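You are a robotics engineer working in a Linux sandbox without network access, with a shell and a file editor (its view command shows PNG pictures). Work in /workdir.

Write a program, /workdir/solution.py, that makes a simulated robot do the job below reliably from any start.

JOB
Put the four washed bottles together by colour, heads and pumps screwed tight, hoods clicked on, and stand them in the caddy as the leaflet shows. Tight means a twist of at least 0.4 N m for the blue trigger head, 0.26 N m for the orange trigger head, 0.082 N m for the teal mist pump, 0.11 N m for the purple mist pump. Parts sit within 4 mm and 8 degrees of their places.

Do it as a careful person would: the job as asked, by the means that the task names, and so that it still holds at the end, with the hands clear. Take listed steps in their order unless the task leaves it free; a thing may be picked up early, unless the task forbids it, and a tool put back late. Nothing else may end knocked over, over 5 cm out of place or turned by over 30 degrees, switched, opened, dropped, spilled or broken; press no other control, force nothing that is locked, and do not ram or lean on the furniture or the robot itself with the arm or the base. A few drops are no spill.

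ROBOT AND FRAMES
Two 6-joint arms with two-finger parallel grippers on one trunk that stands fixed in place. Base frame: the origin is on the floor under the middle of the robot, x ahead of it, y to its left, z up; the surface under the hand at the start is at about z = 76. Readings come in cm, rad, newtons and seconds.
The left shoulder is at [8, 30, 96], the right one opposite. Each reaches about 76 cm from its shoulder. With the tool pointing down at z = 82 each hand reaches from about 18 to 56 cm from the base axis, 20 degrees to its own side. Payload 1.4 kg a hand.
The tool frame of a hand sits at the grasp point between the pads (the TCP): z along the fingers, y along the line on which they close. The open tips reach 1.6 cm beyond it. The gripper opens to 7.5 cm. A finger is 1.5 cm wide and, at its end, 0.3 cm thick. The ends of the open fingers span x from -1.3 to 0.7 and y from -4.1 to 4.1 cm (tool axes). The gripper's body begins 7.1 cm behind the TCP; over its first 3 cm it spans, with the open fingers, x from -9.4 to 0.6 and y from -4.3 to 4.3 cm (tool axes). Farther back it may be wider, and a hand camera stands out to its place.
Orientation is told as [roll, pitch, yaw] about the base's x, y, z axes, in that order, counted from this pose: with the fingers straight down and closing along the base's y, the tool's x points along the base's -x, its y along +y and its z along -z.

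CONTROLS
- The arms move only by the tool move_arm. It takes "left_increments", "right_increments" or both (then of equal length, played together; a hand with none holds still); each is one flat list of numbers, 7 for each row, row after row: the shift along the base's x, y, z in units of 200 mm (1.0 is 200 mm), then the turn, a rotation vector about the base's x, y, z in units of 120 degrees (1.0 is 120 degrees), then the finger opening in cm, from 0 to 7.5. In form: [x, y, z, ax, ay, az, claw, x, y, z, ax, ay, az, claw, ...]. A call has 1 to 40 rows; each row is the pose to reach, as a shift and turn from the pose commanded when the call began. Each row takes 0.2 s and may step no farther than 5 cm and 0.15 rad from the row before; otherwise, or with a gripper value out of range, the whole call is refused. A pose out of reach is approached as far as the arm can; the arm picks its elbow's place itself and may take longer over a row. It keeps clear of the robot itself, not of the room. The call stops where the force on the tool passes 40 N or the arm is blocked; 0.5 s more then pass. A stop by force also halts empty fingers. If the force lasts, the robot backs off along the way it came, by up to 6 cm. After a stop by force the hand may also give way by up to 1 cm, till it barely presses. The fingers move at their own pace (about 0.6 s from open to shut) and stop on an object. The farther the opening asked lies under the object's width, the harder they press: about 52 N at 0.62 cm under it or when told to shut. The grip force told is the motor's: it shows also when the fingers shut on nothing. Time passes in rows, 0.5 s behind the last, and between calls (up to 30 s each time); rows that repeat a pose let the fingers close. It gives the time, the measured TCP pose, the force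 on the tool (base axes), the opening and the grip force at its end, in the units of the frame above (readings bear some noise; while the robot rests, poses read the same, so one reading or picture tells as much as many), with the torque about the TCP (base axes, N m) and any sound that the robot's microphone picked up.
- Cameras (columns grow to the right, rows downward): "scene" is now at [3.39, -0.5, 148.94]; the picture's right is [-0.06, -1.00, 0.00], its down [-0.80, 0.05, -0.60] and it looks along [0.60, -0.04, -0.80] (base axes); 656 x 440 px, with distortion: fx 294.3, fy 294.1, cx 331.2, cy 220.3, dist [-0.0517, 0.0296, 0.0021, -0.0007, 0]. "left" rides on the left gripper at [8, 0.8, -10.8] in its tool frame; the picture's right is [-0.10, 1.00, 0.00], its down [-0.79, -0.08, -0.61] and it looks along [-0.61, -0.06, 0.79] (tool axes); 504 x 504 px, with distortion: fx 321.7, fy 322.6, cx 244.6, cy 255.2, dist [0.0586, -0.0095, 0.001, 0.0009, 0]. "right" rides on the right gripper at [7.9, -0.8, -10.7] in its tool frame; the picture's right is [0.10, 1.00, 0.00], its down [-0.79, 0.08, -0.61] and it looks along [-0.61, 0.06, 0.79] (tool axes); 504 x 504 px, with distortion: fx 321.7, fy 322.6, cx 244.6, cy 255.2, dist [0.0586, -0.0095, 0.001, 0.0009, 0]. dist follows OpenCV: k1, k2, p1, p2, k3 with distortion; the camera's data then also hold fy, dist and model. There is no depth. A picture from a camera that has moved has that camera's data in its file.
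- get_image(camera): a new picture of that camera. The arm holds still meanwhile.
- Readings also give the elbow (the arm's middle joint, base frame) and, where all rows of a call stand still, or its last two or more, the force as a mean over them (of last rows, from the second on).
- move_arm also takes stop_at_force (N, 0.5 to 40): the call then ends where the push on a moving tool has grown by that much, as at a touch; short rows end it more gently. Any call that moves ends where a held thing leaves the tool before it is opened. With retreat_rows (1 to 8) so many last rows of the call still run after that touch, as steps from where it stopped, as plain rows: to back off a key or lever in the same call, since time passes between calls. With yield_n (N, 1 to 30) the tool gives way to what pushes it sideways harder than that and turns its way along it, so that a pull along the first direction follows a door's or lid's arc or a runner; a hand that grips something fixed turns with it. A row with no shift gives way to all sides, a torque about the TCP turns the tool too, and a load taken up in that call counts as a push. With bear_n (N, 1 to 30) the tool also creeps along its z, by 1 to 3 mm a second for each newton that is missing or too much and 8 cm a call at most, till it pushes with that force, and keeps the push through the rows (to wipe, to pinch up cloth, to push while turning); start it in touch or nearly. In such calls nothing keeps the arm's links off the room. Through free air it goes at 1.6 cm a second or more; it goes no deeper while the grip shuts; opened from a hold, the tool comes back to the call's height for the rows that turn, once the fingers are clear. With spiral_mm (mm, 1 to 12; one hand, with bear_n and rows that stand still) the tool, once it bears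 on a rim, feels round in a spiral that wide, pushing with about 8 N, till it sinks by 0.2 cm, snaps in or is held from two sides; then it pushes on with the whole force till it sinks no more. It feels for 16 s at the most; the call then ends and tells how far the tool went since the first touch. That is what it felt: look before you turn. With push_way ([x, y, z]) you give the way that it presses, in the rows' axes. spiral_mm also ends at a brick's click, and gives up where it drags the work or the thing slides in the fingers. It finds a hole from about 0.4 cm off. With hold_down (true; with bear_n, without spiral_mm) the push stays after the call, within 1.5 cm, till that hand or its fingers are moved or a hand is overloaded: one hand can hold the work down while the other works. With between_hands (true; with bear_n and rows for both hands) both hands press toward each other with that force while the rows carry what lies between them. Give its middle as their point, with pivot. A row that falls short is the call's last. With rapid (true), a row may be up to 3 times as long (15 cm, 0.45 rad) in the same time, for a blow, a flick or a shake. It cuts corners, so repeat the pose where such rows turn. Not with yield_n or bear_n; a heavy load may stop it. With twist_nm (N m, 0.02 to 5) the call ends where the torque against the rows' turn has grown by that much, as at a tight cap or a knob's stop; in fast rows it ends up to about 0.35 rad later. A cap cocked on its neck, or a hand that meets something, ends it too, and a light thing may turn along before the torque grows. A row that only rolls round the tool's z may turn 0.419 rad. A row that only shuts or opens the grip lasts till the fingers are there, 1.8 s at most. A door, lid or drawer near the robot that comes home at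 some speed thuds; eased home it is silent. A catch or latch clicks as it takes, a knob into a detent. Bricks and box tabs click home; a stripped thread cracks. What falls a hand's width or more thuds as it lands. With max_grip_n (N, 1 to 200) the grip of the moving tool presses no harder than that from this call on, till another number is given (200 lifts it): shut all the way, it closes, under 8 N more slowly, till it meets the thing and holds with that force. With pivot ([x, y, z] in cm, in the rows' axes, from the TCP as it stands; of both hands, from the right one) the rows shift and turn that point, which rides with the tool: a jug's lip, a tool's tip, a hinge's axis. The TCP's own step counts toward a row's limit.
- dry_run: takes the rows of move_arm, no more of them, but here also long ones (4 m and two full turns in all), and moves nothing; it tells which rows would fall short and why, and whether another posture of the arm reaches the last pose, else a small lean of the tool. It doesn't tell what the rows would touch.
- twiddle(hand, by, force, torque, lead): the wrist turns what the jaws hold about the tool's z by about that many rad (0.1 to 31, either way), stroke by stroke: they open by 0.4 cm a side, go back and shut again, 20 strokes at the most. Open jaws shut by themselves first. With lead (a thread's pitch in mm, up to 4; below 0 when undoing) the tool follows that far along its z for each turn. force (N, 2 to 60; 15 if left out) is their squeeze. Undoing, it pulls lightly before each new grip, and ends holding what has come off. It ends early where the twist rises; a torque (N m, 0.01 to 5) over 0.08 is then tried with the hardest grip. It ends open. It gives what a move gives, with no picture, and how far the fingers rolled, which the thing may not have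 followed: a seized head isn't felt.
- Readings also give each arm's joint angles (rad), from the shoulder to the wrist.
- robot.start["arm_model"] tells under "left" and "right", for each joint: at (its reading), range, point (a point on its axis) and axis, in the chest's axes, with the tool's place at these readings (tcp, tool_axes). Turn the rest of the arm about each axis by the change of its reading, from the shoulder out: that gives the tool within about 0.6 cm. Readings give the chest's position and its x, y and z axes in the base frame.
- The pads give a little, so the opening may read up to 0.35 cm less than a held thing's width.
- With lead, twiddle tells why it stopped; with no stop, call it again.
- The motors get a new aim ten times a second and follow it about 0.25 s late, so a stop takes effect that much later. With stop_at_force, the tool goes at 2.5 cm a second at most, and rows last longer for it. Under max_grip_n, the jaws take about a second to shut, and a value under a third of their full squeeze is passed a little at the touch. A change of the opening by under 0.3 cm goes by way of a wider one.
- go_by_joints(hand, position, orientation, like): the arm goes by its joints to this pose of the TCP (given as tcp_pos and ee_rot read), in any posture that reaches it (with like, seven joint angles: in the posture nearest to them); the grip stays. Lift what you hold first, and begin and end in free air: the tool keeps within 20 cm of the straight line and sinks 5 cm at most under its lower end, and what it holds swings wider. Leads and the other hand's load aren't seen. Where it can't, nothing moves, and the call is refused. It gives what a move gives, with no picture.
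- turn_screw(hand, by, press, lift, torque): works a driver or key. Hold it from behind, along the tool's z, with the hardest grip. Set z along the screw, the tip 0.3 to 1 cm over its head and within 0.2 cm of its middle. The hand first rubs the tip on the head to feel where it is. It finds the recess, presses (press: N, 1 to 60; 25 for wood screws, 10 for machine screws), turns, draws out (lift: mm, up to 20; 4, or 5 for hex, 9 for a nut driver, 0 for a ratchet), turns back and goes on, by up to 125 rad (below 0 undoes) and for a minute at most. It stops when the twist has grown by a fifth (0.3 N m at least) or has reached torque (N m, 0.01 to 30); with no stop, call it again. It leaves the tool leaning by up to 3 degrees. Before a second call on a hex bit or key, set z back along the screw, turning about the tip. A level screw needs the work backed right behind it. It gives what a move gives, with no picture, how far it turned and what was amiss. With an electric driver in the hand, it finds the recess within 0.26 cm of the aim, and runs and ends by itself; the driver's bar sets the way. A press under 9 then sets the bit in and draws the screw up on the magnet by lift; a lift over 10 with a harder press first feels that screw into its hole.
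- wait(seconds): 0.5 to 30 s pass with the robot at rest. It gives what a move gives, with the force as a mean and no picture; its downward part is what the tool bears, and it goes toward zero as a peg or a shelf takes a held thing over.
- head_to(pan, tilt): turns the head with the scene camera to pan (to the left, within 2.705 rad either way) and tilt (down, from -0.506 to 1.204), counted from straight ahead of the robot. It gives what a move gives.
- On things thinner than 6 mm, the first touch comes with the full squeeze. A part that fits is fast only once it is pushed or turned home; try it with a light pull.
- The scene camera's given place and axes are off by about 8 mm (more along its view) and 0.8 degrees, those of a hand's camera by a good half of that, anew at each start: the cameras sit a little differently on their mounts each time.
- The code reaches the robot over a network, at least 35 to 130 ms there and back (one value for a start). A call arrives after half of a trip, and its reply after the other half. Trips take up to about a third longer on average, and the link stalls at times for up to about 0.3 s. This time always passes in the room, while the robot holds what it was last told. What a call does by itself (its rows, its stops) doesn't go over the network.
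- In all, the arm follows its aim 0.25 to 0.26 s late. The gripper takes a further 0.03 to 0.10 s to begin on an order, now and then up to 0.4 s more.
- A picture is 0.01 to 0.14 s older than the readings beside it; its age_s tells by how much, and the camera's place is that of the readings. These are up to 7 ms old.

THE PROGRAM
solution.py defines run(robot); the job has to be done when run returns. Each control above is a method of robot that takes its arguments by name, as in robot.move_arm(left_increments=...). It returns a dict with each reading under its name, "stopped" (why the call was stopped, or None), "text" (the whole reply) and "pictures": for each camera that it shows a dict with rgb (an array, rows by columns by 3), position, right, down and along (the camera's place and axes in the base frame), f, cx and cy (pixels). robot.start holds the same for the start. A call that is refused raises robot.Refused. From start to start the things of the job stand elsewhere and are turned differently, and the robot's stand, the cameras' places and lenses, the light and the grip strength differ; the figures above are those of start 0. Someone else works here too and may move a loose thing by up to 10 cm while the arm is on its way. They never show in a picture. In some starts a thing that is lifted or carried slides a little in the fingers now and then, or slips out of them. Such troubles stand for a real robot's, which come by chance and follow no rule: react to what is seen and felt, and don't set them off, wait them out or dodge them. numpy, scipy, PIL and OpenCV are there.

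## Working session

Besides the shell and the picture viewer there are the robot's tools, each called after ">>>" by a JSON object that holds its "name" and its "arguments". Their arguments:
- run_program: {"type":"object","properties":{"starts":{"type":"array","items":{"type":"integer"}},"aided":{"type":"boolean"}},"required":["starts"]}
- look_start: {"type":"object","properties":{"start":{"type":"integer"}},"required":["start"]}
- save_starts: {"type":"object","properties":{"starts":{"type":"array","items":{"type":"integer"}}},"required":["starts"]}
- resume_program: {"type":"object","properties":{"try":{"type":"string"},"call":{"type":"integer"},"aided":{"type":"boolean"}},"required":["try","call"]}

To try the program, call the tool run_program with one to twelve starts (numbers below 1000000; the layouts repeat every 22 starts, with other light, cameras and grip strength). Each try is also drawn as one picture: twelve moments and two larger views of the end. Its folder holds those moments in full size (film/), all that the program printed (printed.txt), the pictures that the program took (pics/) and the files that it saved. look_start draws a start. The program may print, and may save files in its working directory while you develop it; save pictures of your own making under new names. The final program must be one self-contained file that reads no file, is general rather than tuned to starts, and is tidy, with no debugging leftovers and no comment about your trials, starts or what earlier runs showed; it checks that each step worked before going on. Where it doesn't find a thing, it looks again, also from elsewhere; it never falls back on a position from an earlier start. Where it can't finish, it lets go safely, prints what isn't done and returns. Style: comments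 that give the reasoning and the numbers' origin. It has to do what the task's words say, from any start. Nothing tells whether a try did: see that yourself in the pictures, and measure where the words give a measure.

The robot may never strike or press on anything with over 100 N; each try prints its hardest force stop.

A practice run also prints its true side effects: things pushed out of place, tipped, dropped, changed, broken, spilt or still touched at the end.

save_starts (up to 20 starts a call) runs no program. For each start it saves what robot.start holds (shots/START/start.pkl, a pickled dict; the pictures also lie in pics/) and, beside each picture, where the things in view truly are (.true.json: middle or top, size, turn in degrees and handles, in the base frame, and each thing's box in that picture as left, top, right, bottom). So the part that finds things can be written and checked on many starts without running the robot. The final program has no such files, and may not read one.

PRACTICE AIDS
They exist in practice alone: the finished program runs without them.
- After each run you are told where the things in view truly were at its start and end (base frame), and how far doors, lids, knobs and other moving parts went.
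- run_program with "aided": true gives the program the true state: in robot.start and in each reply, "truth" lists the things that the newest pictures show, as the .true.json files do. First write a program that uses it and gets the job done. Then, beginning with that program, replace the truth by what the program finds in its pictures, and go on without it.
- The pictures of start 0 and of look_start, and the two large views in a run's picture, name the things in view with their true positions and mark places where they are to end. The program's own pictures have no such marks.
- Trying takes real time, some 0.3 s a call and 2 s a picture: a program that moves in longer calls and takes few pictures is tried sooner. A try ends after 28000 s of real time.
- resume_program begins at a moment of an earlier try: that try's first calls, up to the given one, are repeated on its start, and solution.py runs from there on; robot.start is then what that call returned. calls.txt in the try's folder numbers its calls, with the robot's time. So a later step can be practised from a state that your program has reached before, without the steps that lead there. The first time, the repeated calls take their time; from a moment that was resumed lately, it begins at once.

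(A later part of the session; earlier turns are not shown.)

```bash
cd /workdir; cat src/a_geom.py src/b_arm.py src/c_models.py
```

```text
import itertools
from functools import cached_property, lru_cache

import cv2
import numpy as np
from scipy.spatial import ConvexHull
from scipy.spatial.transform import Rotation

cv2.setNumThreads(1)
RNG = np.random.default_rng(0)
DEG = np.pi / 180
UP = np.array([0.0, 0.0, 1.0])
norm = np.linalg.norm


class Failed(Exception):
    """A step did not work; the caller looks again and tries anew."""


# ---------------------------------------------------------------------------------------------
# Poses are 4 x 4 matrices in cm. Most helpers also take stacks of them.
# ---------------------------------------------------------------------------------------------

def unit(v):
    v = np.asarray(v, float)
    return v / np.maximum(norm(v, axis=-1, keepdims=True), 1e-9)


def rot(vector):
    vector = np.asarray(vector, float)
    return Rotation.from_rotvec(vector.reshape(-1, 3)).as_matrix().reshape(vector.shape + (3,))


def rotvec(R):
    return Rotation.from_matrix(R.reshape(-1, 3, 3)).as_rotvec().reshape(R.shape[:-1])


def pose(p=(0, 0, 0), R=np.eye(3)):
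    p, R = np.asarray(p, float), np.asarray(R, float)
    T = np.zeros(np.broadcast_shapes(p.shape[:-1], R.shape[:-2]) + (4, 4))
    T[..., :3, :3], T[..., :3, 3], T[..., 3, 3] = R, p, 1
    return T


def spin(axis, angle):
    """The pose that turns by angle about coordinate axis 0, 1 or 2."""
    angle = np.asarray(angle, float)
    T = np.zeros(angle.shape + (4, 4))
    i, j = (axis + 1) % 3, (axis + 2) % 3
    T[..., axis, axis] = T[..., 3, 3] = 1
    T[..., i, i] = T[..., j, j] = np.cos(angle)
    T[..., j, i], T[..., i, j] = np.sin(angle), -np.sin(angle)
    return T


def inv(T):
    R = np.swapaxes(T[..., :3, :3], -1, -2)
    return pose(-(R @ T[..., :3, 3:])[..., 0], R)


def carry(T, points):
    """Points of a body at pose T, in the frame that T is given in."""
    return points @ np.swapaxes(T[..., :3, :3], -1, -2) + T[..., None, :3, 3]


def at(T, point):
    return T[..., :3, :3] @ np.asarray(point, float) + T[..., :3, 3]


def shifted(T, by):
    return pose(by) @ T


def nudged(T, step, pivot):
    """T after a shift step[:3] and a turn step[3:] about pivot, both in the outer frame's axes."""
    R = rot(step[..., 3:])
    return pose(pivot + step[..., :3] - (R @ pivot[..., None])[..., 0], R) @ T


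def step_between(A, B, pivot):
    """The step with which nudged() takes A to B."""
    D = B @ inv(A)
    return np.concatenate([at(D, pivot) - pivot, rotvec(D[..., :3, :3])], -1)


def blend(A, B, parts):
    """Poses on the straight way from A to B."""
    pivot = A[:3, 3]
    return nudged(A, np.outer(parts, step_between(A, B, pivot)), pivot)


def swing(a, b):
    """The shortest rotation that takes direction a to b."""
    axis = np.cross(a, b)
    return rot(unit(axis) * np.arctan2(norm(axis, axis=-1), np.sum(a * b, -1))[..., None])


def angle(a, b):
    return np.arccos(np.clip(np.sum(unit(a) * unit(b), -1), -1, 1))


def wrap(a):
    return (a + np.pi) % (2 * np.pi) - np.pi


def spread(shift, turn):
    """Covariance of a step from its standard deviations in cm and degrees."""
    return np.diag(np.r_[np.ones(3) * shift, np.ones(3) * turn * DEG] ** 2)


# ---------------------------------------------------------------------------------------------
# Shapes are unions of convex solids. The same model serves for collision tests, for what hides
# what, and for the outlines that are matched with the pictures.
# ---------------------------------------------------------------------------------------------

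def box(xs, ys, zs):
    return np.array(list(itertools.product(xs, ys, zs)), float)


def ring(radius, z, centre=(0, 0), sides=20):
    a = np.arange(sides) * 2 * np.pi / sides
    return np.c_[centre[0] + radius * np.cos(a), centre[1] + radius * np.sin(a), np.full(sides, z)]


def lathe(profile, centre=(0, 0), sides=20):
    return np.vstack([ring(r, z, centre, sides) for r, z in profile])


def slab(outline, half_width):
    """An (x, z) outline drawn out to both sides along y."""
    return np.array([(x, y, z) for x, z in outline for y in (-half_width, half_width)], float)


def plate(xs, ys, zs, corner):
    """A box with rounded upright corners."""
    centres = itertools.product((xs[0] + corner, xs[1] - corner), (ys[0] + corner, ys[1] - corner))
    return np.vstack([ring(corner, z, c, 12) for c in centres for z in zs])


class Solid:
    def __init__(self, points, paint=''):
        hull = ConvexHull(points)
        self.paint, self.corners = paint, points[hull.vertices]
        self.low, self.high = points.min(0), points.max(0)
        self.planes = np.unique(hull.equations.round(4) + 0.0, axis=0)
        self.triangles, normals = points[hull.simplices], hull.equations[:, :3]
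        self.edges = []  # both ends, then the normals of both faces
        for face, others in enumerate(hull.neighbors):
            for k, other in enumerate(others):
                if face < other and normals[face] @ normals[other] < 0.9999:
                    ends = np.delete(self.triangles[face], k, 0)
                    self.edges.append([*ends, normals[face], normals[other]])

    def gap(self, points):
        """Distance to the solid, below zero inside. Off a corner it errs on the near side."""
        outside = norm(np.maximum(np.maximum(self.low - points, points - self.high), 0), axis=1)
        faces = (points @ self.planes[:, :3].T + self.planes[:, 3]).max(1)
        return np.where(faces > 0, np.maximum(faces, outside), faces)

    def entry(self, eye, rays, grow):
        """The multiple of each ray at which it enters the solid, or infinity."""
        found = np.full(len(rays), np.inf)
        middle = (self.low + self.high) / 2 - eye
        radius = norm(self.high - self.low) / 2 + abs(grow)
        near = np.flatnonzero(middle @ middle - (unit(rays) @ middle) ** 2 < radius ** 2)
        slope = rays[near] @ self.planes[:, :3].T
        slope[slope == 0] = 1e-9
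        t = (grow - self.planes[:, :3] @ eye - self.planes[:, 3]) / slope
        enter = np.where(slope < 0, t, -np.inf).max(1)
        leave = np.where(slope > 0, t, np.inf).min(1)
        found[near] = np.where((enter < leave) & (enter > 0), enter, np.inf)
        return found

    def skin(self, spacing):
        """Points about evenly spread over the surface, corners first."""
        dense = [self.corners]
        for a, b, c in self.triangles:
            n = int(2 * max(norm(b - a), norm(c - a), norm(c - b)) / spacing) + 2
            u, v = np.mgrid[0:1:n * 1j, 0:1:n * 1j].reshape(2, -1, 1)
            dense.append((a + u * (b - a) + v * (c - a))[(u + v)[:, 0] < 1.001])
        dense = np.vstack(dense)
        return dense[np.sort(np.unique(np.round(dense / spacing), axis=0, return_index=True)[1])]


class Shape:
    def __init__(self, solids, marks=()):
        """marks are closed lines on an upward face, such as a hole's rim."""
        self.solids = solids
        edges, paints = [], []
        for solid in filter(lambda s: s.paint, solids):
            # Where two solids of one paint butt, nothing shows.
            a, b, n1, n2 = np.array(solid.edges).transpose(1, 0, 2)
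            shown = np.ones(len(a), bool)
            for other in solids:
                if other is not solid and other.paint == solid.paint:
                    for way in (1, -1):
                        shown &= other.gap((a + b) / 2 + 0.03 * way * unit(n1 - n2)) > -0.005
            edges += list(itertools.compress(solid.edges, shown))
            paints += [solid.paint] * shown.sum()
        for line in marks:
            edges += [[a, b, UP, UP] for a, b in zip(line, np.roll(line, 1, 0))]
            paints += ['mark'] * len(line)
        self.edges, self.paints = np.array(edges).reshape(-1, 4, 3), np.array(paints)
        bend = np.sum(self.edges[:, 2] * self.edges[:, 3], 1)
        self.sharp = (bend < np.cos(55 * DEG)) | (self.paints == 'mark')
        self.corners = np.vstack([s.corners for s in solids])
        self.low, self.high = self.corners.min(0), self.corners.max(0)
        bulk = np.vstack([s.corners for s in solids if s.paint != 'tube'])
        self.centre = (bulk.min(0) + bulk.max(0)) / 2 * UP

    def gap(self, T, points, reach=3.0):
        """Distance of each point from the shape at pose T, capped at reach."""
        found = np.full(len(points), float(reach))
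        outer = carry(T, self.corners)
        near = np.flatnonzero(within(points, outer.min(0) - reach, outer.max(0) + reach))
        local = carry(inv(T), points[near])
        for solid in self.solids if len(near) else ():
            inside = within(local, solid.low - reach, solid.high + reach)
            found[near[inside]] = np.minimum(found[near[inside]], solid.gap(local[inside]))
        return found

    def entry(self, T, eye, rays, grow=0.0):
        eye, rays = at(inv(T), eye), rays @ T[:3, :3]
        return np.min([s.entry(eye, rays, grow) for s in self.solids], 0)

    def outline(self, eye, step):
        """Points on the silhouette and the creases that face eye, step rad apart as it sees them,
        with their edge's direction, the way out of the solid and the paint inside the edge."""
        a, b, n1, n2 = self.edges.transpose(1, 0, 2)
        faces1, faces2 = np.sum(n1 * (eye - a), 1) > 0, np.sum(n2 * (eye - a), 1) > 0
        rim = faces1 != faces2
        span = np.where(rim | (self.sharp & faces1), angle(a - eye, b - eye), 0)
        ends = np.cumsum(span)
        stops = np.arange(step / 2, ends[-1], step)
        i = np.searchsorted(ends, stops)
        part = 1 - (ends[i] - stops) / span[i]
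        far_a, far_b = norm(a[i] - eye, axis=1), norm(b[i] - eye, axis=1)
        part = (part * far_a / (part * far_a + (1 - part) * far_b))[:, None]
        return (a[i] + part * (b[i] - a[i]), unit(b[i] - a[i]), n1[i] + n2[i],
                np.where(rim[i], self.paints[i], 'crease'))

    @lru_cache(None)
    def skin(self, spacing):
        return np.vstack([s.skin(spacing) for s in self.solids])


def within(points, low, high):
    inside = (points[:, 2] > low[2]) & (points[:, 2] < high[2])
    for k in (0, 1):
        inside &= (points[:, k] > low[k]) & (points[:, k] < high[k])
    return inside


# ---------------------------------------------------------------------------------------------
# Arm kinematics. Lengths and joint ranges are those of robot.start["arm_model"]; the joint that
# cannot move is left out. A yaw joint carries three parallel pitch joints, then a side bend and
# a roll whose axes meet in the wrist point, so the inverse has a closed form.
# ---------------------------------------------------------------------------------------------

SIDE = {'left': 1, 'right': -1}
OTHER = {'left': 'right', 'right': 'left'}
JOINT_LOW = np.array([-2.583, -1.536, 0.035, -1.536, 0.035, -2.059])
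JOINT_HIGH = np.array([3.019, 2.059, 3.054, 1.536, 3.107, 2.059])
UPPER_ARM, FOREARM, FOREARM_KINK, WRIST_LINK = 26.4, 25.22, 0.2402, 7.39
WRIST = np.array([-4.37, 0, -16.66])  # the wrist point in the tool frame
TOOL_DOWN = np.diag([-1.0, 1, -1, 1])


def chain(hand, q):
    """Shoulder, elbow, last pitch joint and wrist point, and the tool's pose."""
    q, s = np.moveaxis(np.asarray(q, float), -1, 0), SIDE[hand]
    azimuth, pitch = -s * q[0], q[1] + q[2] + q[3]

    def link(length, a):
        return length * np.stack([np.sin(a) * np.cos(azimuth), np.sin(a) * np.sin(azimuth), np.cos(a)], -1)
    links = [link(2, np.pi / 2 + 0 * pitch) + [6, 30 * s, 96], link(UPPER_ARM, q[1]),
             link(FOREARM, q[1] + q[2] - FOREARM_KINK), link(WRIST_LINK, pitch)]
    joints = np.cumsum(np.stack(links, -2), -2)
    T = spin(2, azimuth) @ spin(1, pitch - np.pi) @ spin(0, s * (q[4] - np.pi / 2)) @ spin(2, s * q[5]) @ TOOL_DOWN
    T[..., :3, 3] = joints[..., 3, :] - T[..., :3, :3] @ WRIST
    return joints, T


def forward(hand, q):
    return chain(hand, q)[1]


def inverse(hand, T):
    """Joint angles for a tool pose. Out of reach, the elbow comes out beyond its range."""
    s = SIDE[hand]
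    x, y, h = np.moveaxis(at(T, WRIST) - [6, 30 * s, 96], -1, 0)
    azimuth = np.arctan2(y, x)
    local = spin(2, -azimuth) @ T
    pitch = np.arctan2(local[..., 0, 2], local[..., 2, 2]) % (2 * np.pi)
    bend = np.arcsin(np.clip(local[..., 1, 2], -1, 1))
    rest = spin(0, -bend) @ spin(1, np.pi - pitch) @ local @ TOOL_DOWN
    r, h = np.hypot(x, y) - 2 - WRIST_LINK * np.sin(pitch), h - WRIST_LINK * np.cos(pitch)
    fold = (r * r + h * h - UPPER_ARM ** 2 - FOREARM ** 2) / (2 * UPPER_ARM * FOREARM)
    elbow = np.arccos(np.clip(fold, -1, 1))
    shoulder = np.arctan2(r, h) - np.arctan2(FOREARM * np.sin(elbow), UPPER_ARM + FOREARM * np.cos(elbow))
    elbow = np.where(fold < 1, elbow + FOREARM_KINK, -fold)
    return np.stack([-s * azimuth, shoulder, elbow, pitch - shoulder - elbow, np.pi / 2 + s * bend,
                     s * np.arctan2(rest[..., 1, 0], rest[..., 0, 0])], -1)


def leeway(q):
    """How far, in rad, a posture is from a joint's end, a straight elbow or the wrist's dead point."""
    ends = np.minimum(q - JOINT_LOW, JOINT_HIGH - q).min(-1)
    return np.minimum(ends, np.minimum((q[..., 2] - FOREARM_KINK - 0.1) * 0.6, 1.4 - abs(q[..., 4] - np.pi / 2)))


# ---------------------------------------------------------------------------------------------
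# The robot's own shape, in the tool frame, as measured in pictures of it.
# ---------------------------------------------------------------------------------------------

def finger(side):
    """One finger with its inner face at y = 0. A section is z, then the spans in x and y."""
    sections = [box(xs, np.multiply(ys, side), [z]) for z, xs, ys in (
        (1.40, (-0.60, 0.68), (-0.03, 0.22)), (-1.42, (-2.94, 0.80), (0.05, 0.63)),
        (-5.07, (-5.96, 0.82), (0.16, 2.13)), (-5.9, (-7.4, 0.82), (0.2, 2.4)), (-8.5, (-9.5, 0.82), (0.2, 2.4)))]
    shape = Shape([Solid(np.vstack(sections[0:2]), 'dark'), Solid(np.vstack(sections[1:3]), 'dark'),
                   Solid(np.vstack(sections[2:]))])
    shape.sharp[:] = False  # black on black: only the silhouette shows
    return shape


FINGERS = {side: finger(side) for side in (1, -1)}
PALM = Shape([Solid(box((-9.4, 0.9), (-4.4, 4.4), (-9.3, -6.3))),
              Solid(lathe([(3.0, -20), (3.0, -9)], WRIST[:2], 12))])
MOUNT = {hand: pose([7.96, 0.79 * s, -10.73]) @ spin(2, 0.0997 * s) @ spin(1, -0.6575) @ spin(2, np.pi / 2)
         for hand, s in SIDE.items()}
CAMERA_BODY = {hand: Shape([Solid(carry(MOUNT[hand], box((-1.4, 1.4), (-1.4, 1.4), (-1.7, 0.6)))),
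                            Solid(box((-2, 7.5), (-1.2, 1.2), (-11.7, -10.3)))]) for hand in SIDE}


def fingers(T, opening):
    return [(shape, T @ pose([0, side * opening / 2, 0])) for side, shape in FINGERS.items()]


# ---------------------------------------------------------------------------------------------
# The furniture of the job, in the kit frame: the origin lies on the floor under the caddy's
# middle. Mat, racks, leaflet and tray keep their places round the caddy. Sizes are measured
# from pictures, to about half a millimetre.
# ---------------------------------------------------------------------------------------------

BENCH_TOP, MAT_TOP, CADDY_FLOOR, CADDY_TOP = 76.0, 76.6, 77.4, 80.2
MAT_X, MAT_Y = (-17, 13), (-38, 38)
BENCH_X, BENCH_Y = (-20.5, 51), (-78, 62)
# The leaflet's order from left to right, with each hole's y and radius.
HOLES = {'blue': (10.2, 2.9), 'teal': (2.8, 2.0), 'purple': (-2.8, 1.7), 'orange': (-10.2, 2.65)}


def rack(xs, ys, top):
    legs = [Solid(box(xs, (y - 0.2, y + 0.2), (MAT_TOP, top - 0.4)), 'leg') for y in (ys[0] + 0.45, ys[1] - 0.45)]
    return Shape([Solid(plate(xs, ys, (top - 0.4, top), 0.4), 'grey')] + legs)


CADDY = Shape([Solid(plate((-4.12, 4.12), (-14, 14), (CADDY_TOP - 0.05, CADDY_TOP), 0.8), 'white'),
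               Solid(box((-4.0, 4.0), (-13.7, 13.7), (MAT_TOP, CADDY_TOP - 0.05)))],
              [ring(radius, CADDY_TOP, (0, y), 32) for y, radius in HOLES.values()])
PUMP_RACK = rack((-6.2, -1.8), (-30, -17), 84.4)
HEAD_RACK = rack((4.3, 8.7), (-36, -16), 86.6)
MAT = Shape([Solid(box(MAT_X, MAT_Y, (MAT_TOP - 0.05, MAT_TOP)), 'mat')])
LEAFLET = Shape([Solid(slab([(14.3, 76.7), (29.3, 102.7), (29.35, 102.65), (14.35, 76.65)], 21.1) - [0, 15, 0], 'white'),
                 Solid(slab([(14.5, 76), (29.3, 102), (33.7, 76)], 20.8) - [0, 15, 0])])
TRAY_POSE = pose([21.7, -54.3, 0]) @ spin(2, 3 * DEG)
TRAY_RIM = Shape([Solid(plate((-12.15, 12.15), (-16.7, 16.7), (77.92, 77.97), 2.3), 'tray')])
TRAY = Shape([Solid(box(xs, ys, (BENCH_TOP, top))) for xs, ys, top in (
    ((-12.1, -11.2), (-16.5, 16.5), 78), ((11.2, 12.1), (-16.5, 16.5), 78), ((-12, 12), (-16.7, -15.7), 78),
    ((-12, 12), (15.7, 16.7), 78), ((-12, 12), (-16.5, 16.5), 76.3))])
BENCH = Shape([Solid(box(BENCH_X, BENCH_Y, (BENCH_TOP - 0.05, BENCH_TOP)), 'bench')])
HOME = np.eye(4)
FURNITURE = [(shape, HOME) for shape in (CADDY, PUMP_RACK, HEAD_RACK, LEAFLET)]
LANDMARKS = FURNITURE + [(MAT, HOME), (BENCH, HOME), (TRAY_RIM, TRAY_POSE)]
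# Sponge, basin, funnel, soap, beaker and brush as generous drums, then the wall and the side table.
CLUTTER = [(Shape([Solid(lathe([(radius, BENCH_TOP), (radius, BENCH_TOP + height)], (x, y), 10))]), HOME)
           for x, y, radius, height in ((20.5, 53, 6.3, 3.5), (43, 47, 14, 11), (36, 11, 4.5, 10),
                                        (46, 21.5, 4.5, 17), (47, -56, 4.5, 11), (46, -69, 6, 5))]
CLUTTER += [(Shape([Solid(box(*spans))]), HOME) for spans in (((51, 70), (-99, 99), (70, 170)),
                                                              ((-20, 20), (62, 99), (70, 88)))]
FIXTURES = FURNITURE + CLUTTER + [(TRAY, TRAY_POSE)]


def ground(points, border=0.0):
    """Height of the mat or the bench under points."""
    x, y = points[..., 0], points[..., 1]
    on_mat = (x > MAT_X[0] - border) & (x < MAT_X[1] + border) & (abs(y) < MAT_Y[1] + border)
    return np.where(on_mat, MAT_TOP, BENCH_TOP)


def in_caddy(T):
    return CADDY.gap(HOME, T[None, :3, 3] + 0.5 * UP)[0] < 0


# ---------------------------------------------------------------------------------------------
# The parts. Each has its z along its axis, from a bottle's bottom or the lower rim of a collar
# or hood; a trigger head's nozzle points along its x.
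# ---------------------------------------------------------------------------------------------

# Profile as (radius, z), then the neck's radius and the height of its lip.
BODIES = {
    'blue': ([(2.3, 0), (2.82, 0.5), (2.82, 4.9), (2.73, 6.5), (2.19, 8.3), (1.43, 10.3)], 1.21, 11.75),
    'orange': ([(2.03, 0), (2.56, 0.5), (2.56, 4.9), (2.46, 6.5), (2.08, 8.3), (1.39, 10.25)], 1.21, 11.75),
    'teal': ([(1.53, 0), (1.91, 0.4), (1.91, 6.1), (1.76, 6.6), (1.3, 7.1), (0.8, 7.5)], 0.74, 8.85),
    'purple': ([(1.23, 0), (1.62, 0.4), (1.62, 6.05), (1.56, 6.6), (1.23, 7.1), (0.8, 7.5)], 0.74, 8.85)}
CLOSURE = {'teal': 'pump', 'purple': 'pump', 'blue': 'head', 'orange': 'head'}
TUBE = {'pump': 6.8, 'head': 9.1}
SEAT = {'pump': 7.72, 'head': 10.25}  # a tight collar's lower rim above the bottle's bottom
LOOSE = {'pump': 8.1, 'head': 10.9}  # the same before the thread takes
STARTED = {'pump': 7.92, 'head': 10.65}  # and after half a turn
HOOD_SEAT = SEAT['pump'] + 1.42
# Handles run along a part's axis; only a nozzle runs along the z of this frame.
NOZZLE = pose(4.68 * UP) @ spin(1, np.pi / 2) @ spin(2, np.pi / 2)
MAKESHIFT = ('tube', 'nozzle')  # handles that are good for getting a part out, but not for fitting it


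def pieces(kind, colour):
    """A part's solids as (points, paint), and its handles as (what, lowest z, highest z, width)."""
    if kind == 'body':
        profile, neck, lip = BODIES[colour]
        return ([(lathe(profile), colour), (lathe([(neck, profile[-1][1]), (neck, lip)]), colour)],
                [('body', 0.6, 6.3, 2 * profile[1][0]), ('neck', profile[-1][1] + 0.1, lip, 2 * neck)])
    if kind == 'hood':
        return [(lathe([(1.09, 0), (1.09, 2.33)]), colour)], [('hood', 0, 2.33, 2.18)]
    if kind == 'pump':
        return ([(lathe([(1.17, 0), (1.17, 1.32), (1.05, 1.44)]), colour),
                 (lathe([(0.9, 1.44), (0.9, 1.76), (0.57, 1.93)]), 'white'),
                 (lathe([(0.57, 1.93), (0.57, 3.2)], sides=12), 'white'),
                 (lathe([(0.15, -TUBE[kind]), (0.15, 0)], sides=8), 'tube')],
                [('collar', 0, 1.35, 2.34)])
    shroud = [(-3.26, 3.75), (-3.23, 4.21), (-1.21, 5.16), (3.55, 5.16), (3.55, 4.12), (0.5, 3.56), (-1.5, 3.5)]
    knee = [(2.99, 2.1), (2.45, 2.0)]
    return ([(lathe([(1.66, 0), (1.66, 1.57), (1.51, 1.72)]), colour),
             (lathe([(1.06, 1.72), (0.95, 3.12)], sides=14), 'white'), (slab(shroud, 0.88), 'white'),
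             (box((3.55, 4.5), (-0.61, 0.61), (4.22, 5.14)), colour),
             (slab([(2.21, 3.8), (3.1, 3.8)] + knee, 0.5), colour),
             (slab(knee + [(3.06, 0.99), (4.05, 0.23), (4.27, 0.45)], 0.5), colour),
             (lathe([(0.2, -TUBE[kind]), (0.2, 0)], sides=8), 'tube')],
            [('collar', 0, 1.6, 3.32), ('shroud', 3.6, 5.16, 1.76), ('tube', -TUBE[kind], -0.5, 0.4),
             ('nozzle', 3.4, 4.5, 1.0)])


@lru_cache(None)
def model(colour, kinds, tight):
    """The shape of one part, or of a bottle with further parts on it, with its handles."""
    solids, handles, marks = [], [], []
    for k, kind in enumerate(kinds):
        z = (SEAT if tight else STARTED).get(kind, HOOD_SEAT) if k else 0
        own, grips = pieces(kind, colour)
        hidden = (('tube',) if k else ()) + (('white',) if 'hood' in kinds else ())
        solids += [Solid(points + z * UP, paint) for points, paint in own if paint not in hidden]
        handles += [(what, low + z, high + z, width) for what, low, high, width in grips
                    if len(kinds) == 1 or what in ('body', 'collar', 'shroud')]
    if kinds == ('body',):
        marks = [ring(BODIES[colour][1] - 0.06, BODIES[colour][2])]
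    shape = Shape(solids, marks)
    shape.handles, shape.round = handles, 'head' not in kinds
    return shape
```

```bash
cd /workdir; cat src/f_cell.py
```

```text
# ---------------------------------------------------------------------------------------------
# The robot and what is known of the things round it
# ---------------------------------------------------------------------------------------------

FULL_OPEN = 7.5
PARKED = np.array([-0.9, -0.2, 1.7, 1.0, 1.57, 0.0])  # raised and swung aside, off the scene camera's view
# The plate that carries the arms, with the margin that the robot keeps from it, both shoulders
# and the camera mast, in the base frame.
PLATE = (17.4, 86.2)  # its front and its top
TRUNK = Shape([Solid(box((-12, PLATE[0]), (-45, 45), (70, PLATE[1])))]
              + [Solid(lathe([(radius, 70), (radius, top)], centre, 10))
                 for centre, radius, top in (((6, 30), 7, 101), ((6, -30), 7, 101), ((-3, 0), 7, 160))])
# The finger racks fill the foot of a hand camera's picture from side to side.
FINGER_RACKS = Shape([Solid(box((-9, 1), (-12, 12), (-9, -6.3)))])


class Thing:
    """A loose part. A bottle's kinds grow as further parts go on it."""

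    def __init__(self, colour, kind):
        self.colour, self.kinds = colour, (kind,)
        self.pose = None
        self.missing, self.inspected, self.tight = True, False, False

    def __str__(self):
        return f"{self.colour} {'bottle' if len(self.kinds) > 1 else self.kinds[0]}"

    @property
    def shape(self):
        return model(self.colour, self.kinds, self.tight)

    @property
    def middle(self):
        return at(self.pose, self.shape.centre)

    @property
    def standing(self):
        return self.pose[2, 2] > 0.99

    @property
    def round(self):
        return self.shape.round


class Arm(Calibration):
    def __init__(self, hand, base):
        super().__init__(hand, base)
        self.claw = FULL_OPEN  # the opening last asked for
        self.held = self.grip = None  # the thing in the fingers and its pose in the tool frame
        self.pick = None  # the grasp that the fingers are in or about to take
        self.refuge = None  # while the hand is among things: a pose that it can go straight back to

    def read(self, reply):
        def value(name):
            return np.array(reply[f'{self.hand}_{name}'], float)
        self.reading = pose(value('tcp_pos'), Rotation.from_euler('xyz', value('ee_rot')).as_matrix()) @ TOOL_DOWN
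        self.q = np.delete(value('joint angles'), 2)
        self.opening = float(value('opening'))
        self.force, self.torque = value('ft_force'), value('torque')
        self.moved_to(self.q)
        self.locate()

    def locate(self):
        self.pose = self.tool(self.q)
        if self.held:
            self.held.pose = self.pose @ self.grip

    @property
    def parked(self):
        return abs(self.q - PARKED).max() < 0.1

    def shapes(self, q=None, opening=None):
        """The arm as an obstacle."""
        joints, T = self.body(self.q if q is None else q)
        motor = joints[3] + np.outer([3.5, 9], self.motor_way(joints))
        links = [(joints[0], joints[1], 4.5), (joints[1], joints[2], 4), (joints[2], joints[3], 3.8), (*motor, 3.8)]
        found = [(rod(round(norm(b - a)), radius), pose(a, swing(UP, unit(b - a)))) for a, b, radius in links]
        return found + fingers(T, self.opening if opening is None else opening) + [(PALM, T), (CAMERA_BODY[self.hand], T)]

    def motor_way(self, joints):
        """The side bend's motor stands off the wrist point along that joint's axis."""
        across = unit(np.cross(joints[..., 1, :] - joints[..., 0, :], joints[..., 2, :] - joints[..., 1, :]))
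        return np.cross(unit(joints[..., 3, :] - joints[..., 2, :]), across)


@lru_cache(None)
def rod(length, radius):
    return Shape([Solid(lathe([(radius, -1), (radius, length + 1)], sides=8))])


class Cell:
    """Moves the arms, takes pictures, and keeps the poses of arms and things in the kit frame."""

    def __init__(self, robot):
        self.robot = robot
        self.things = [Thing(colour, kind) for colour, closure in CLOSURE.items()
                       for kind in ('body', closure, 'hood')[:3 if closure == 'pump' else 2]]
        self.mats = dict.fromkeys(('scene', *SIDE), np.float32([0.16, -0.29, 4.3]))  # each camera's last view of the mat
        self.heard = ''
        self.wary = False  # something is lost, and may stand anywhere
        self.arms = {hand: Arm(hand, HOME) for hand in SIDE}
        self.read(robot.start)

    def read(self, reply):
        self.reply, self.heard = reply, self.heard + reply['text'].partition('heard:')[2]
        for arm in self.arms.values():
            arm.read(reply)
        for arm in self.arms.values():
            if arm.held and arm.opening < min(0.5, arm.pick.width - 0.45):
                thing, arm.held = arm.held, None
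                thing.missing = True
                raise Failed(f'the {thing} slipped out of the fingers')

    def note(self, *what):  # DEV
        pass  # DEV

    def other(self, arm):
        return self.arms[OTHER[arm.hand]]

    def free_arms(self):
        return [arm for arm in self.arms.values() if not arm.held]

    def holder(self, thing):
        return next((arm for arm in self.arms.values() if arm.held is thing), None)

    def part(self, colour, kind):
        """That part, or None once it is on its bottle."""
        return next((t for t in self.things if (t.colour, t.kinds[0]) == (colour, kind)), None)

    @property
    def base(self):
        return self.arms['left'].base

    def loose(self, *without):
        return [(t.shape, t.pose) for t in self.things if t.pose is not None and t not in without]

    def move(self, arm, steps, **options):
        """One call of move_arm; each of the steps is a shift in cm and a turn in rad."""
        rows = np.c_[np.array(steps) / np.repeat([20, 120 * DEG], 3), np.full(len(steps), arm.claw)]
        try:
            reply = self.robot.move_arm(**{f'{arm.hand}_increments': rows.ravel().tolist()}, **options)
        except self.robot.Refused as reason:
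            raise Failed(f'the robot refused a move: {reason}')
        self.read(reply)

    def play(self, arm, postures, **options):
        """Runs through postures, one a row. Returns why the robot stopped, or None."""
        poses = forward(arm.hand, postures)
        while len(poses):
            # A call ends before half a turn, where its rotation vectors would flip.
            steps = step_between(arm.reading, poses[:40], arm.reading[:3, 3])
            count = int(np.argmax(np.r_[norm(steps[:, 3:], axis=1) > 2.9, True]))
            self.move(arm, steps[:count], **options)
            if self.reply['stopped'] or 'out of reach' in self.reply['text']:
                return self.reply['stopped'] or 'out of reach'
            poses = poses[count:]

    def follow(self, arm, path, speed=1.0, **options):
        """Follows a dense path of postures. At speed 1 a row goes 3.5 cm or 0.12 rad, well inside
        the rows' limits; the first and last rows are shorter, so as not to fling what is held."""
        path = np.vstack([arm.q, path])
        T = forward(arm.hand, path)
        turns = norm(rotvec(T[1:, :3, :3] @ np.swapaxes(T[:-1, :3, :3], 1, 2)), axis=1)
        effort = np.max([norm(np.diff(T[:, :3, 3], axis=0), axis=1) / 3.5, turns / 0.12,
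                         abs(np.diff(path, axis=0)).max(1) / 0.16], 0)
        effort = np.r_[0, np.cumsum(effort + 1e-9)] / speed
        steps = np.r_[0.5, np.ones(max(0, int(np.ceil(effort[-1])) - 1)), 0.5]
        stops = np.cumsum(steps) / steps.sum() * effort[-1]
        return self.play(arm, np.transpose([np.interp(stops, effort, joint) for joint in path.T]), **options)

    def line(self, arm, T, speed=0.35, **options):
        """Moves the tool straight to T."""
        path = arm.posture(blend(arm.pose, T, np.linspace(0, 1, 25)[1:]))
        if leeway(path).min() < min(0, leeway(arm.q)) - 0.02:
            raise Failed(f'the {arm.hand} arm cannot go straight there')
        return self.follow(arm, path, speed, **options)

    def settle(self, arm, T, tolerance=0.1, point=(0, 0, 0)):
        """The soft joints stop short; rows count from the last command, so asking for the rest
        helps. A joint that breaks loose tends to overshoot, hence not all of the rest. What counts
        is the place of a point given in the tool frame."""
        for part in (0.9, 0.7, 0.7, 0.7):
            pivot = at(arm.pose, point)
            error = step_between(arm.pose, T, pivot)
            if norm(error[:3]) < tolerance and norm(error[3:]) < 0.8 * DEG:
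                break
            self.line(arm, nudged(arm.pose, part * error, pivot))

    def jaws(self, arm, opening, force=200):
        arm.claw = float(np.clip(opening, 0, FULL_OPEN))
        self.move(arm, [[0] * 6], max_grip_n=force)

    def picture(self, camera):
        return self.robot.get_image(camera=camera)['pictures'][camera]

    def hand_view(self, arm):
        """A picture from a hand. The furniture in it tells where that hand truly is."""
        view = View(self.picture(arm.hand), arm.pose @ arm.mount)
        tool = inv(arm.mount)
        view.robot = [(s, T, 0.12) for s, T in fingers(tool, arm.opening) + [(PALM, tool), (FINGER_RACKS, tool)]]
        blockers = [(s, T, 0.2) for s, T in self.loose() + self.other(arm).shapes()]
        pivot = arm.pose[:3, 3]
        doubt = 1.5 * arm.doubt(arm.q, pivot)
        tries = 4 if np.trace(doubt[:3, :3]) > 0.3 else 1
        fit = max((Fit([view], LANDMARKS, pivot, doubt, blockers) for _ in range(tries)), key=lambda f: f.support)
        self.note('text', f'kit {arm.hand[0]} n{fit.count} sup{fit.support:.2f}', fit.step * [1, 1, 1, 57, 57, 57], 'doubt', np.sqrt(np.diag(doubt / 1.5)) * [1, 1, 1, 57, 57, 57])
        if fit.support > 0.6 and fit.count > 50:
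            arm.learn(arm.q, inv(fit.move) @ arm.pose, fit.weight / 2, pivot)
            arm.locate()
        view.pose = arm.pose @ arm.mount
        self.dress(view, [self.other(arm)])
        self.mats[arm.hand] = view.find_mat([(s, T, 0.3) for s, T in FURNITURE + self.loose()], self.mats[arm.hand])
        return view

    def dress(self, view, arms):
        """Notes which parts of the robot stand in a view's way."""
        view.robot += [(s, inv(view.pose) @ T, 0.3) for arm in arms for s, T in arm.shapes()]

    def scene_view(self):
        picture = self.picture('scene')
        view = View(picture, self.base @ camera_pose(picture))
        self.dress(view, self.arms.values())
        blockers = [(s, T, 0.2) for s, T in self.loose()]
        fit = max((Fit([view], LANDMARKS, view.pose[:3, 3], spread(0.8, 0.8), blockers) for _ in range(2)),
                  key=lambda f: f.support)
        if fit.support > 0.6:
            view.pose = inv(fit.move) @ view.pose
        self.mats['scene'] = view.find_mat([(s, T, 0.3) for s, T in FURNITURE + self.loose()], self.mats['scene'])
        return view

    def find_kit(self):
        """Finds the caddy and its surroundings anywhere in front of the robot, and so the robot's
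        place in the kit frame. The bench is level, which leaves x, y and the turn."""
        picture = self.picture('scene')
        view = View(picture, camera_pose(picture))
        self.dress(view, self.arms.values())
        best = None
        for x, y in itertools.product((42, 49, 56), (-19, -12, -5, 2, 9)):
            kit = pose([x, y, 0])
            for cover in (spread([3, 3, 0.6], [0.6, 0.6, 2]), spread(0.6, 0.6)):
                fit = Fit([view], [(s, kit @ T) for s, T in LANDMARKS], at(kit, 78 * UP), cover)
                kit = fit.move @ kit
            if best is None or fit.support > best[0]:
                best = fit.support, kit
        if best[0] < 0.7:
            return False
        camera = inv(best[1]) @ view.pose
        turn = spin(2, rotvec(best[1][:3, :3].T)[2])
        base = shifted(turn, (camera[:3, 3] - at(turn, view.pose[:3, 3])) * [1, 1, 0])
        self.arms = {hand: Arm(hand, base) for hand in SIDE}
        self.read(self.reply)
        return True

    def find_fingers(self, arm):
        """A hand camera sits up to a centimetre from its nominal place; the open fingers show how."""
        view = View(self.picture(arm.hand), MOUNT[arm.hand])
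        roots = [(Shape([Solid(box((-9.4, 1.5), (-9, 9), (-9, -5)))]), HOME, 0)]
        fit = max((Fit([view], fingers(HOME, arm.opening), view.pose[:3, 3], spread(0.45, 0.4), roots, 3)
                   for _ in range(4)), key=lambda f: f.support)
        arm.mount = inv(fit.move) @ view.pose
        return fit.support > 0.85
```

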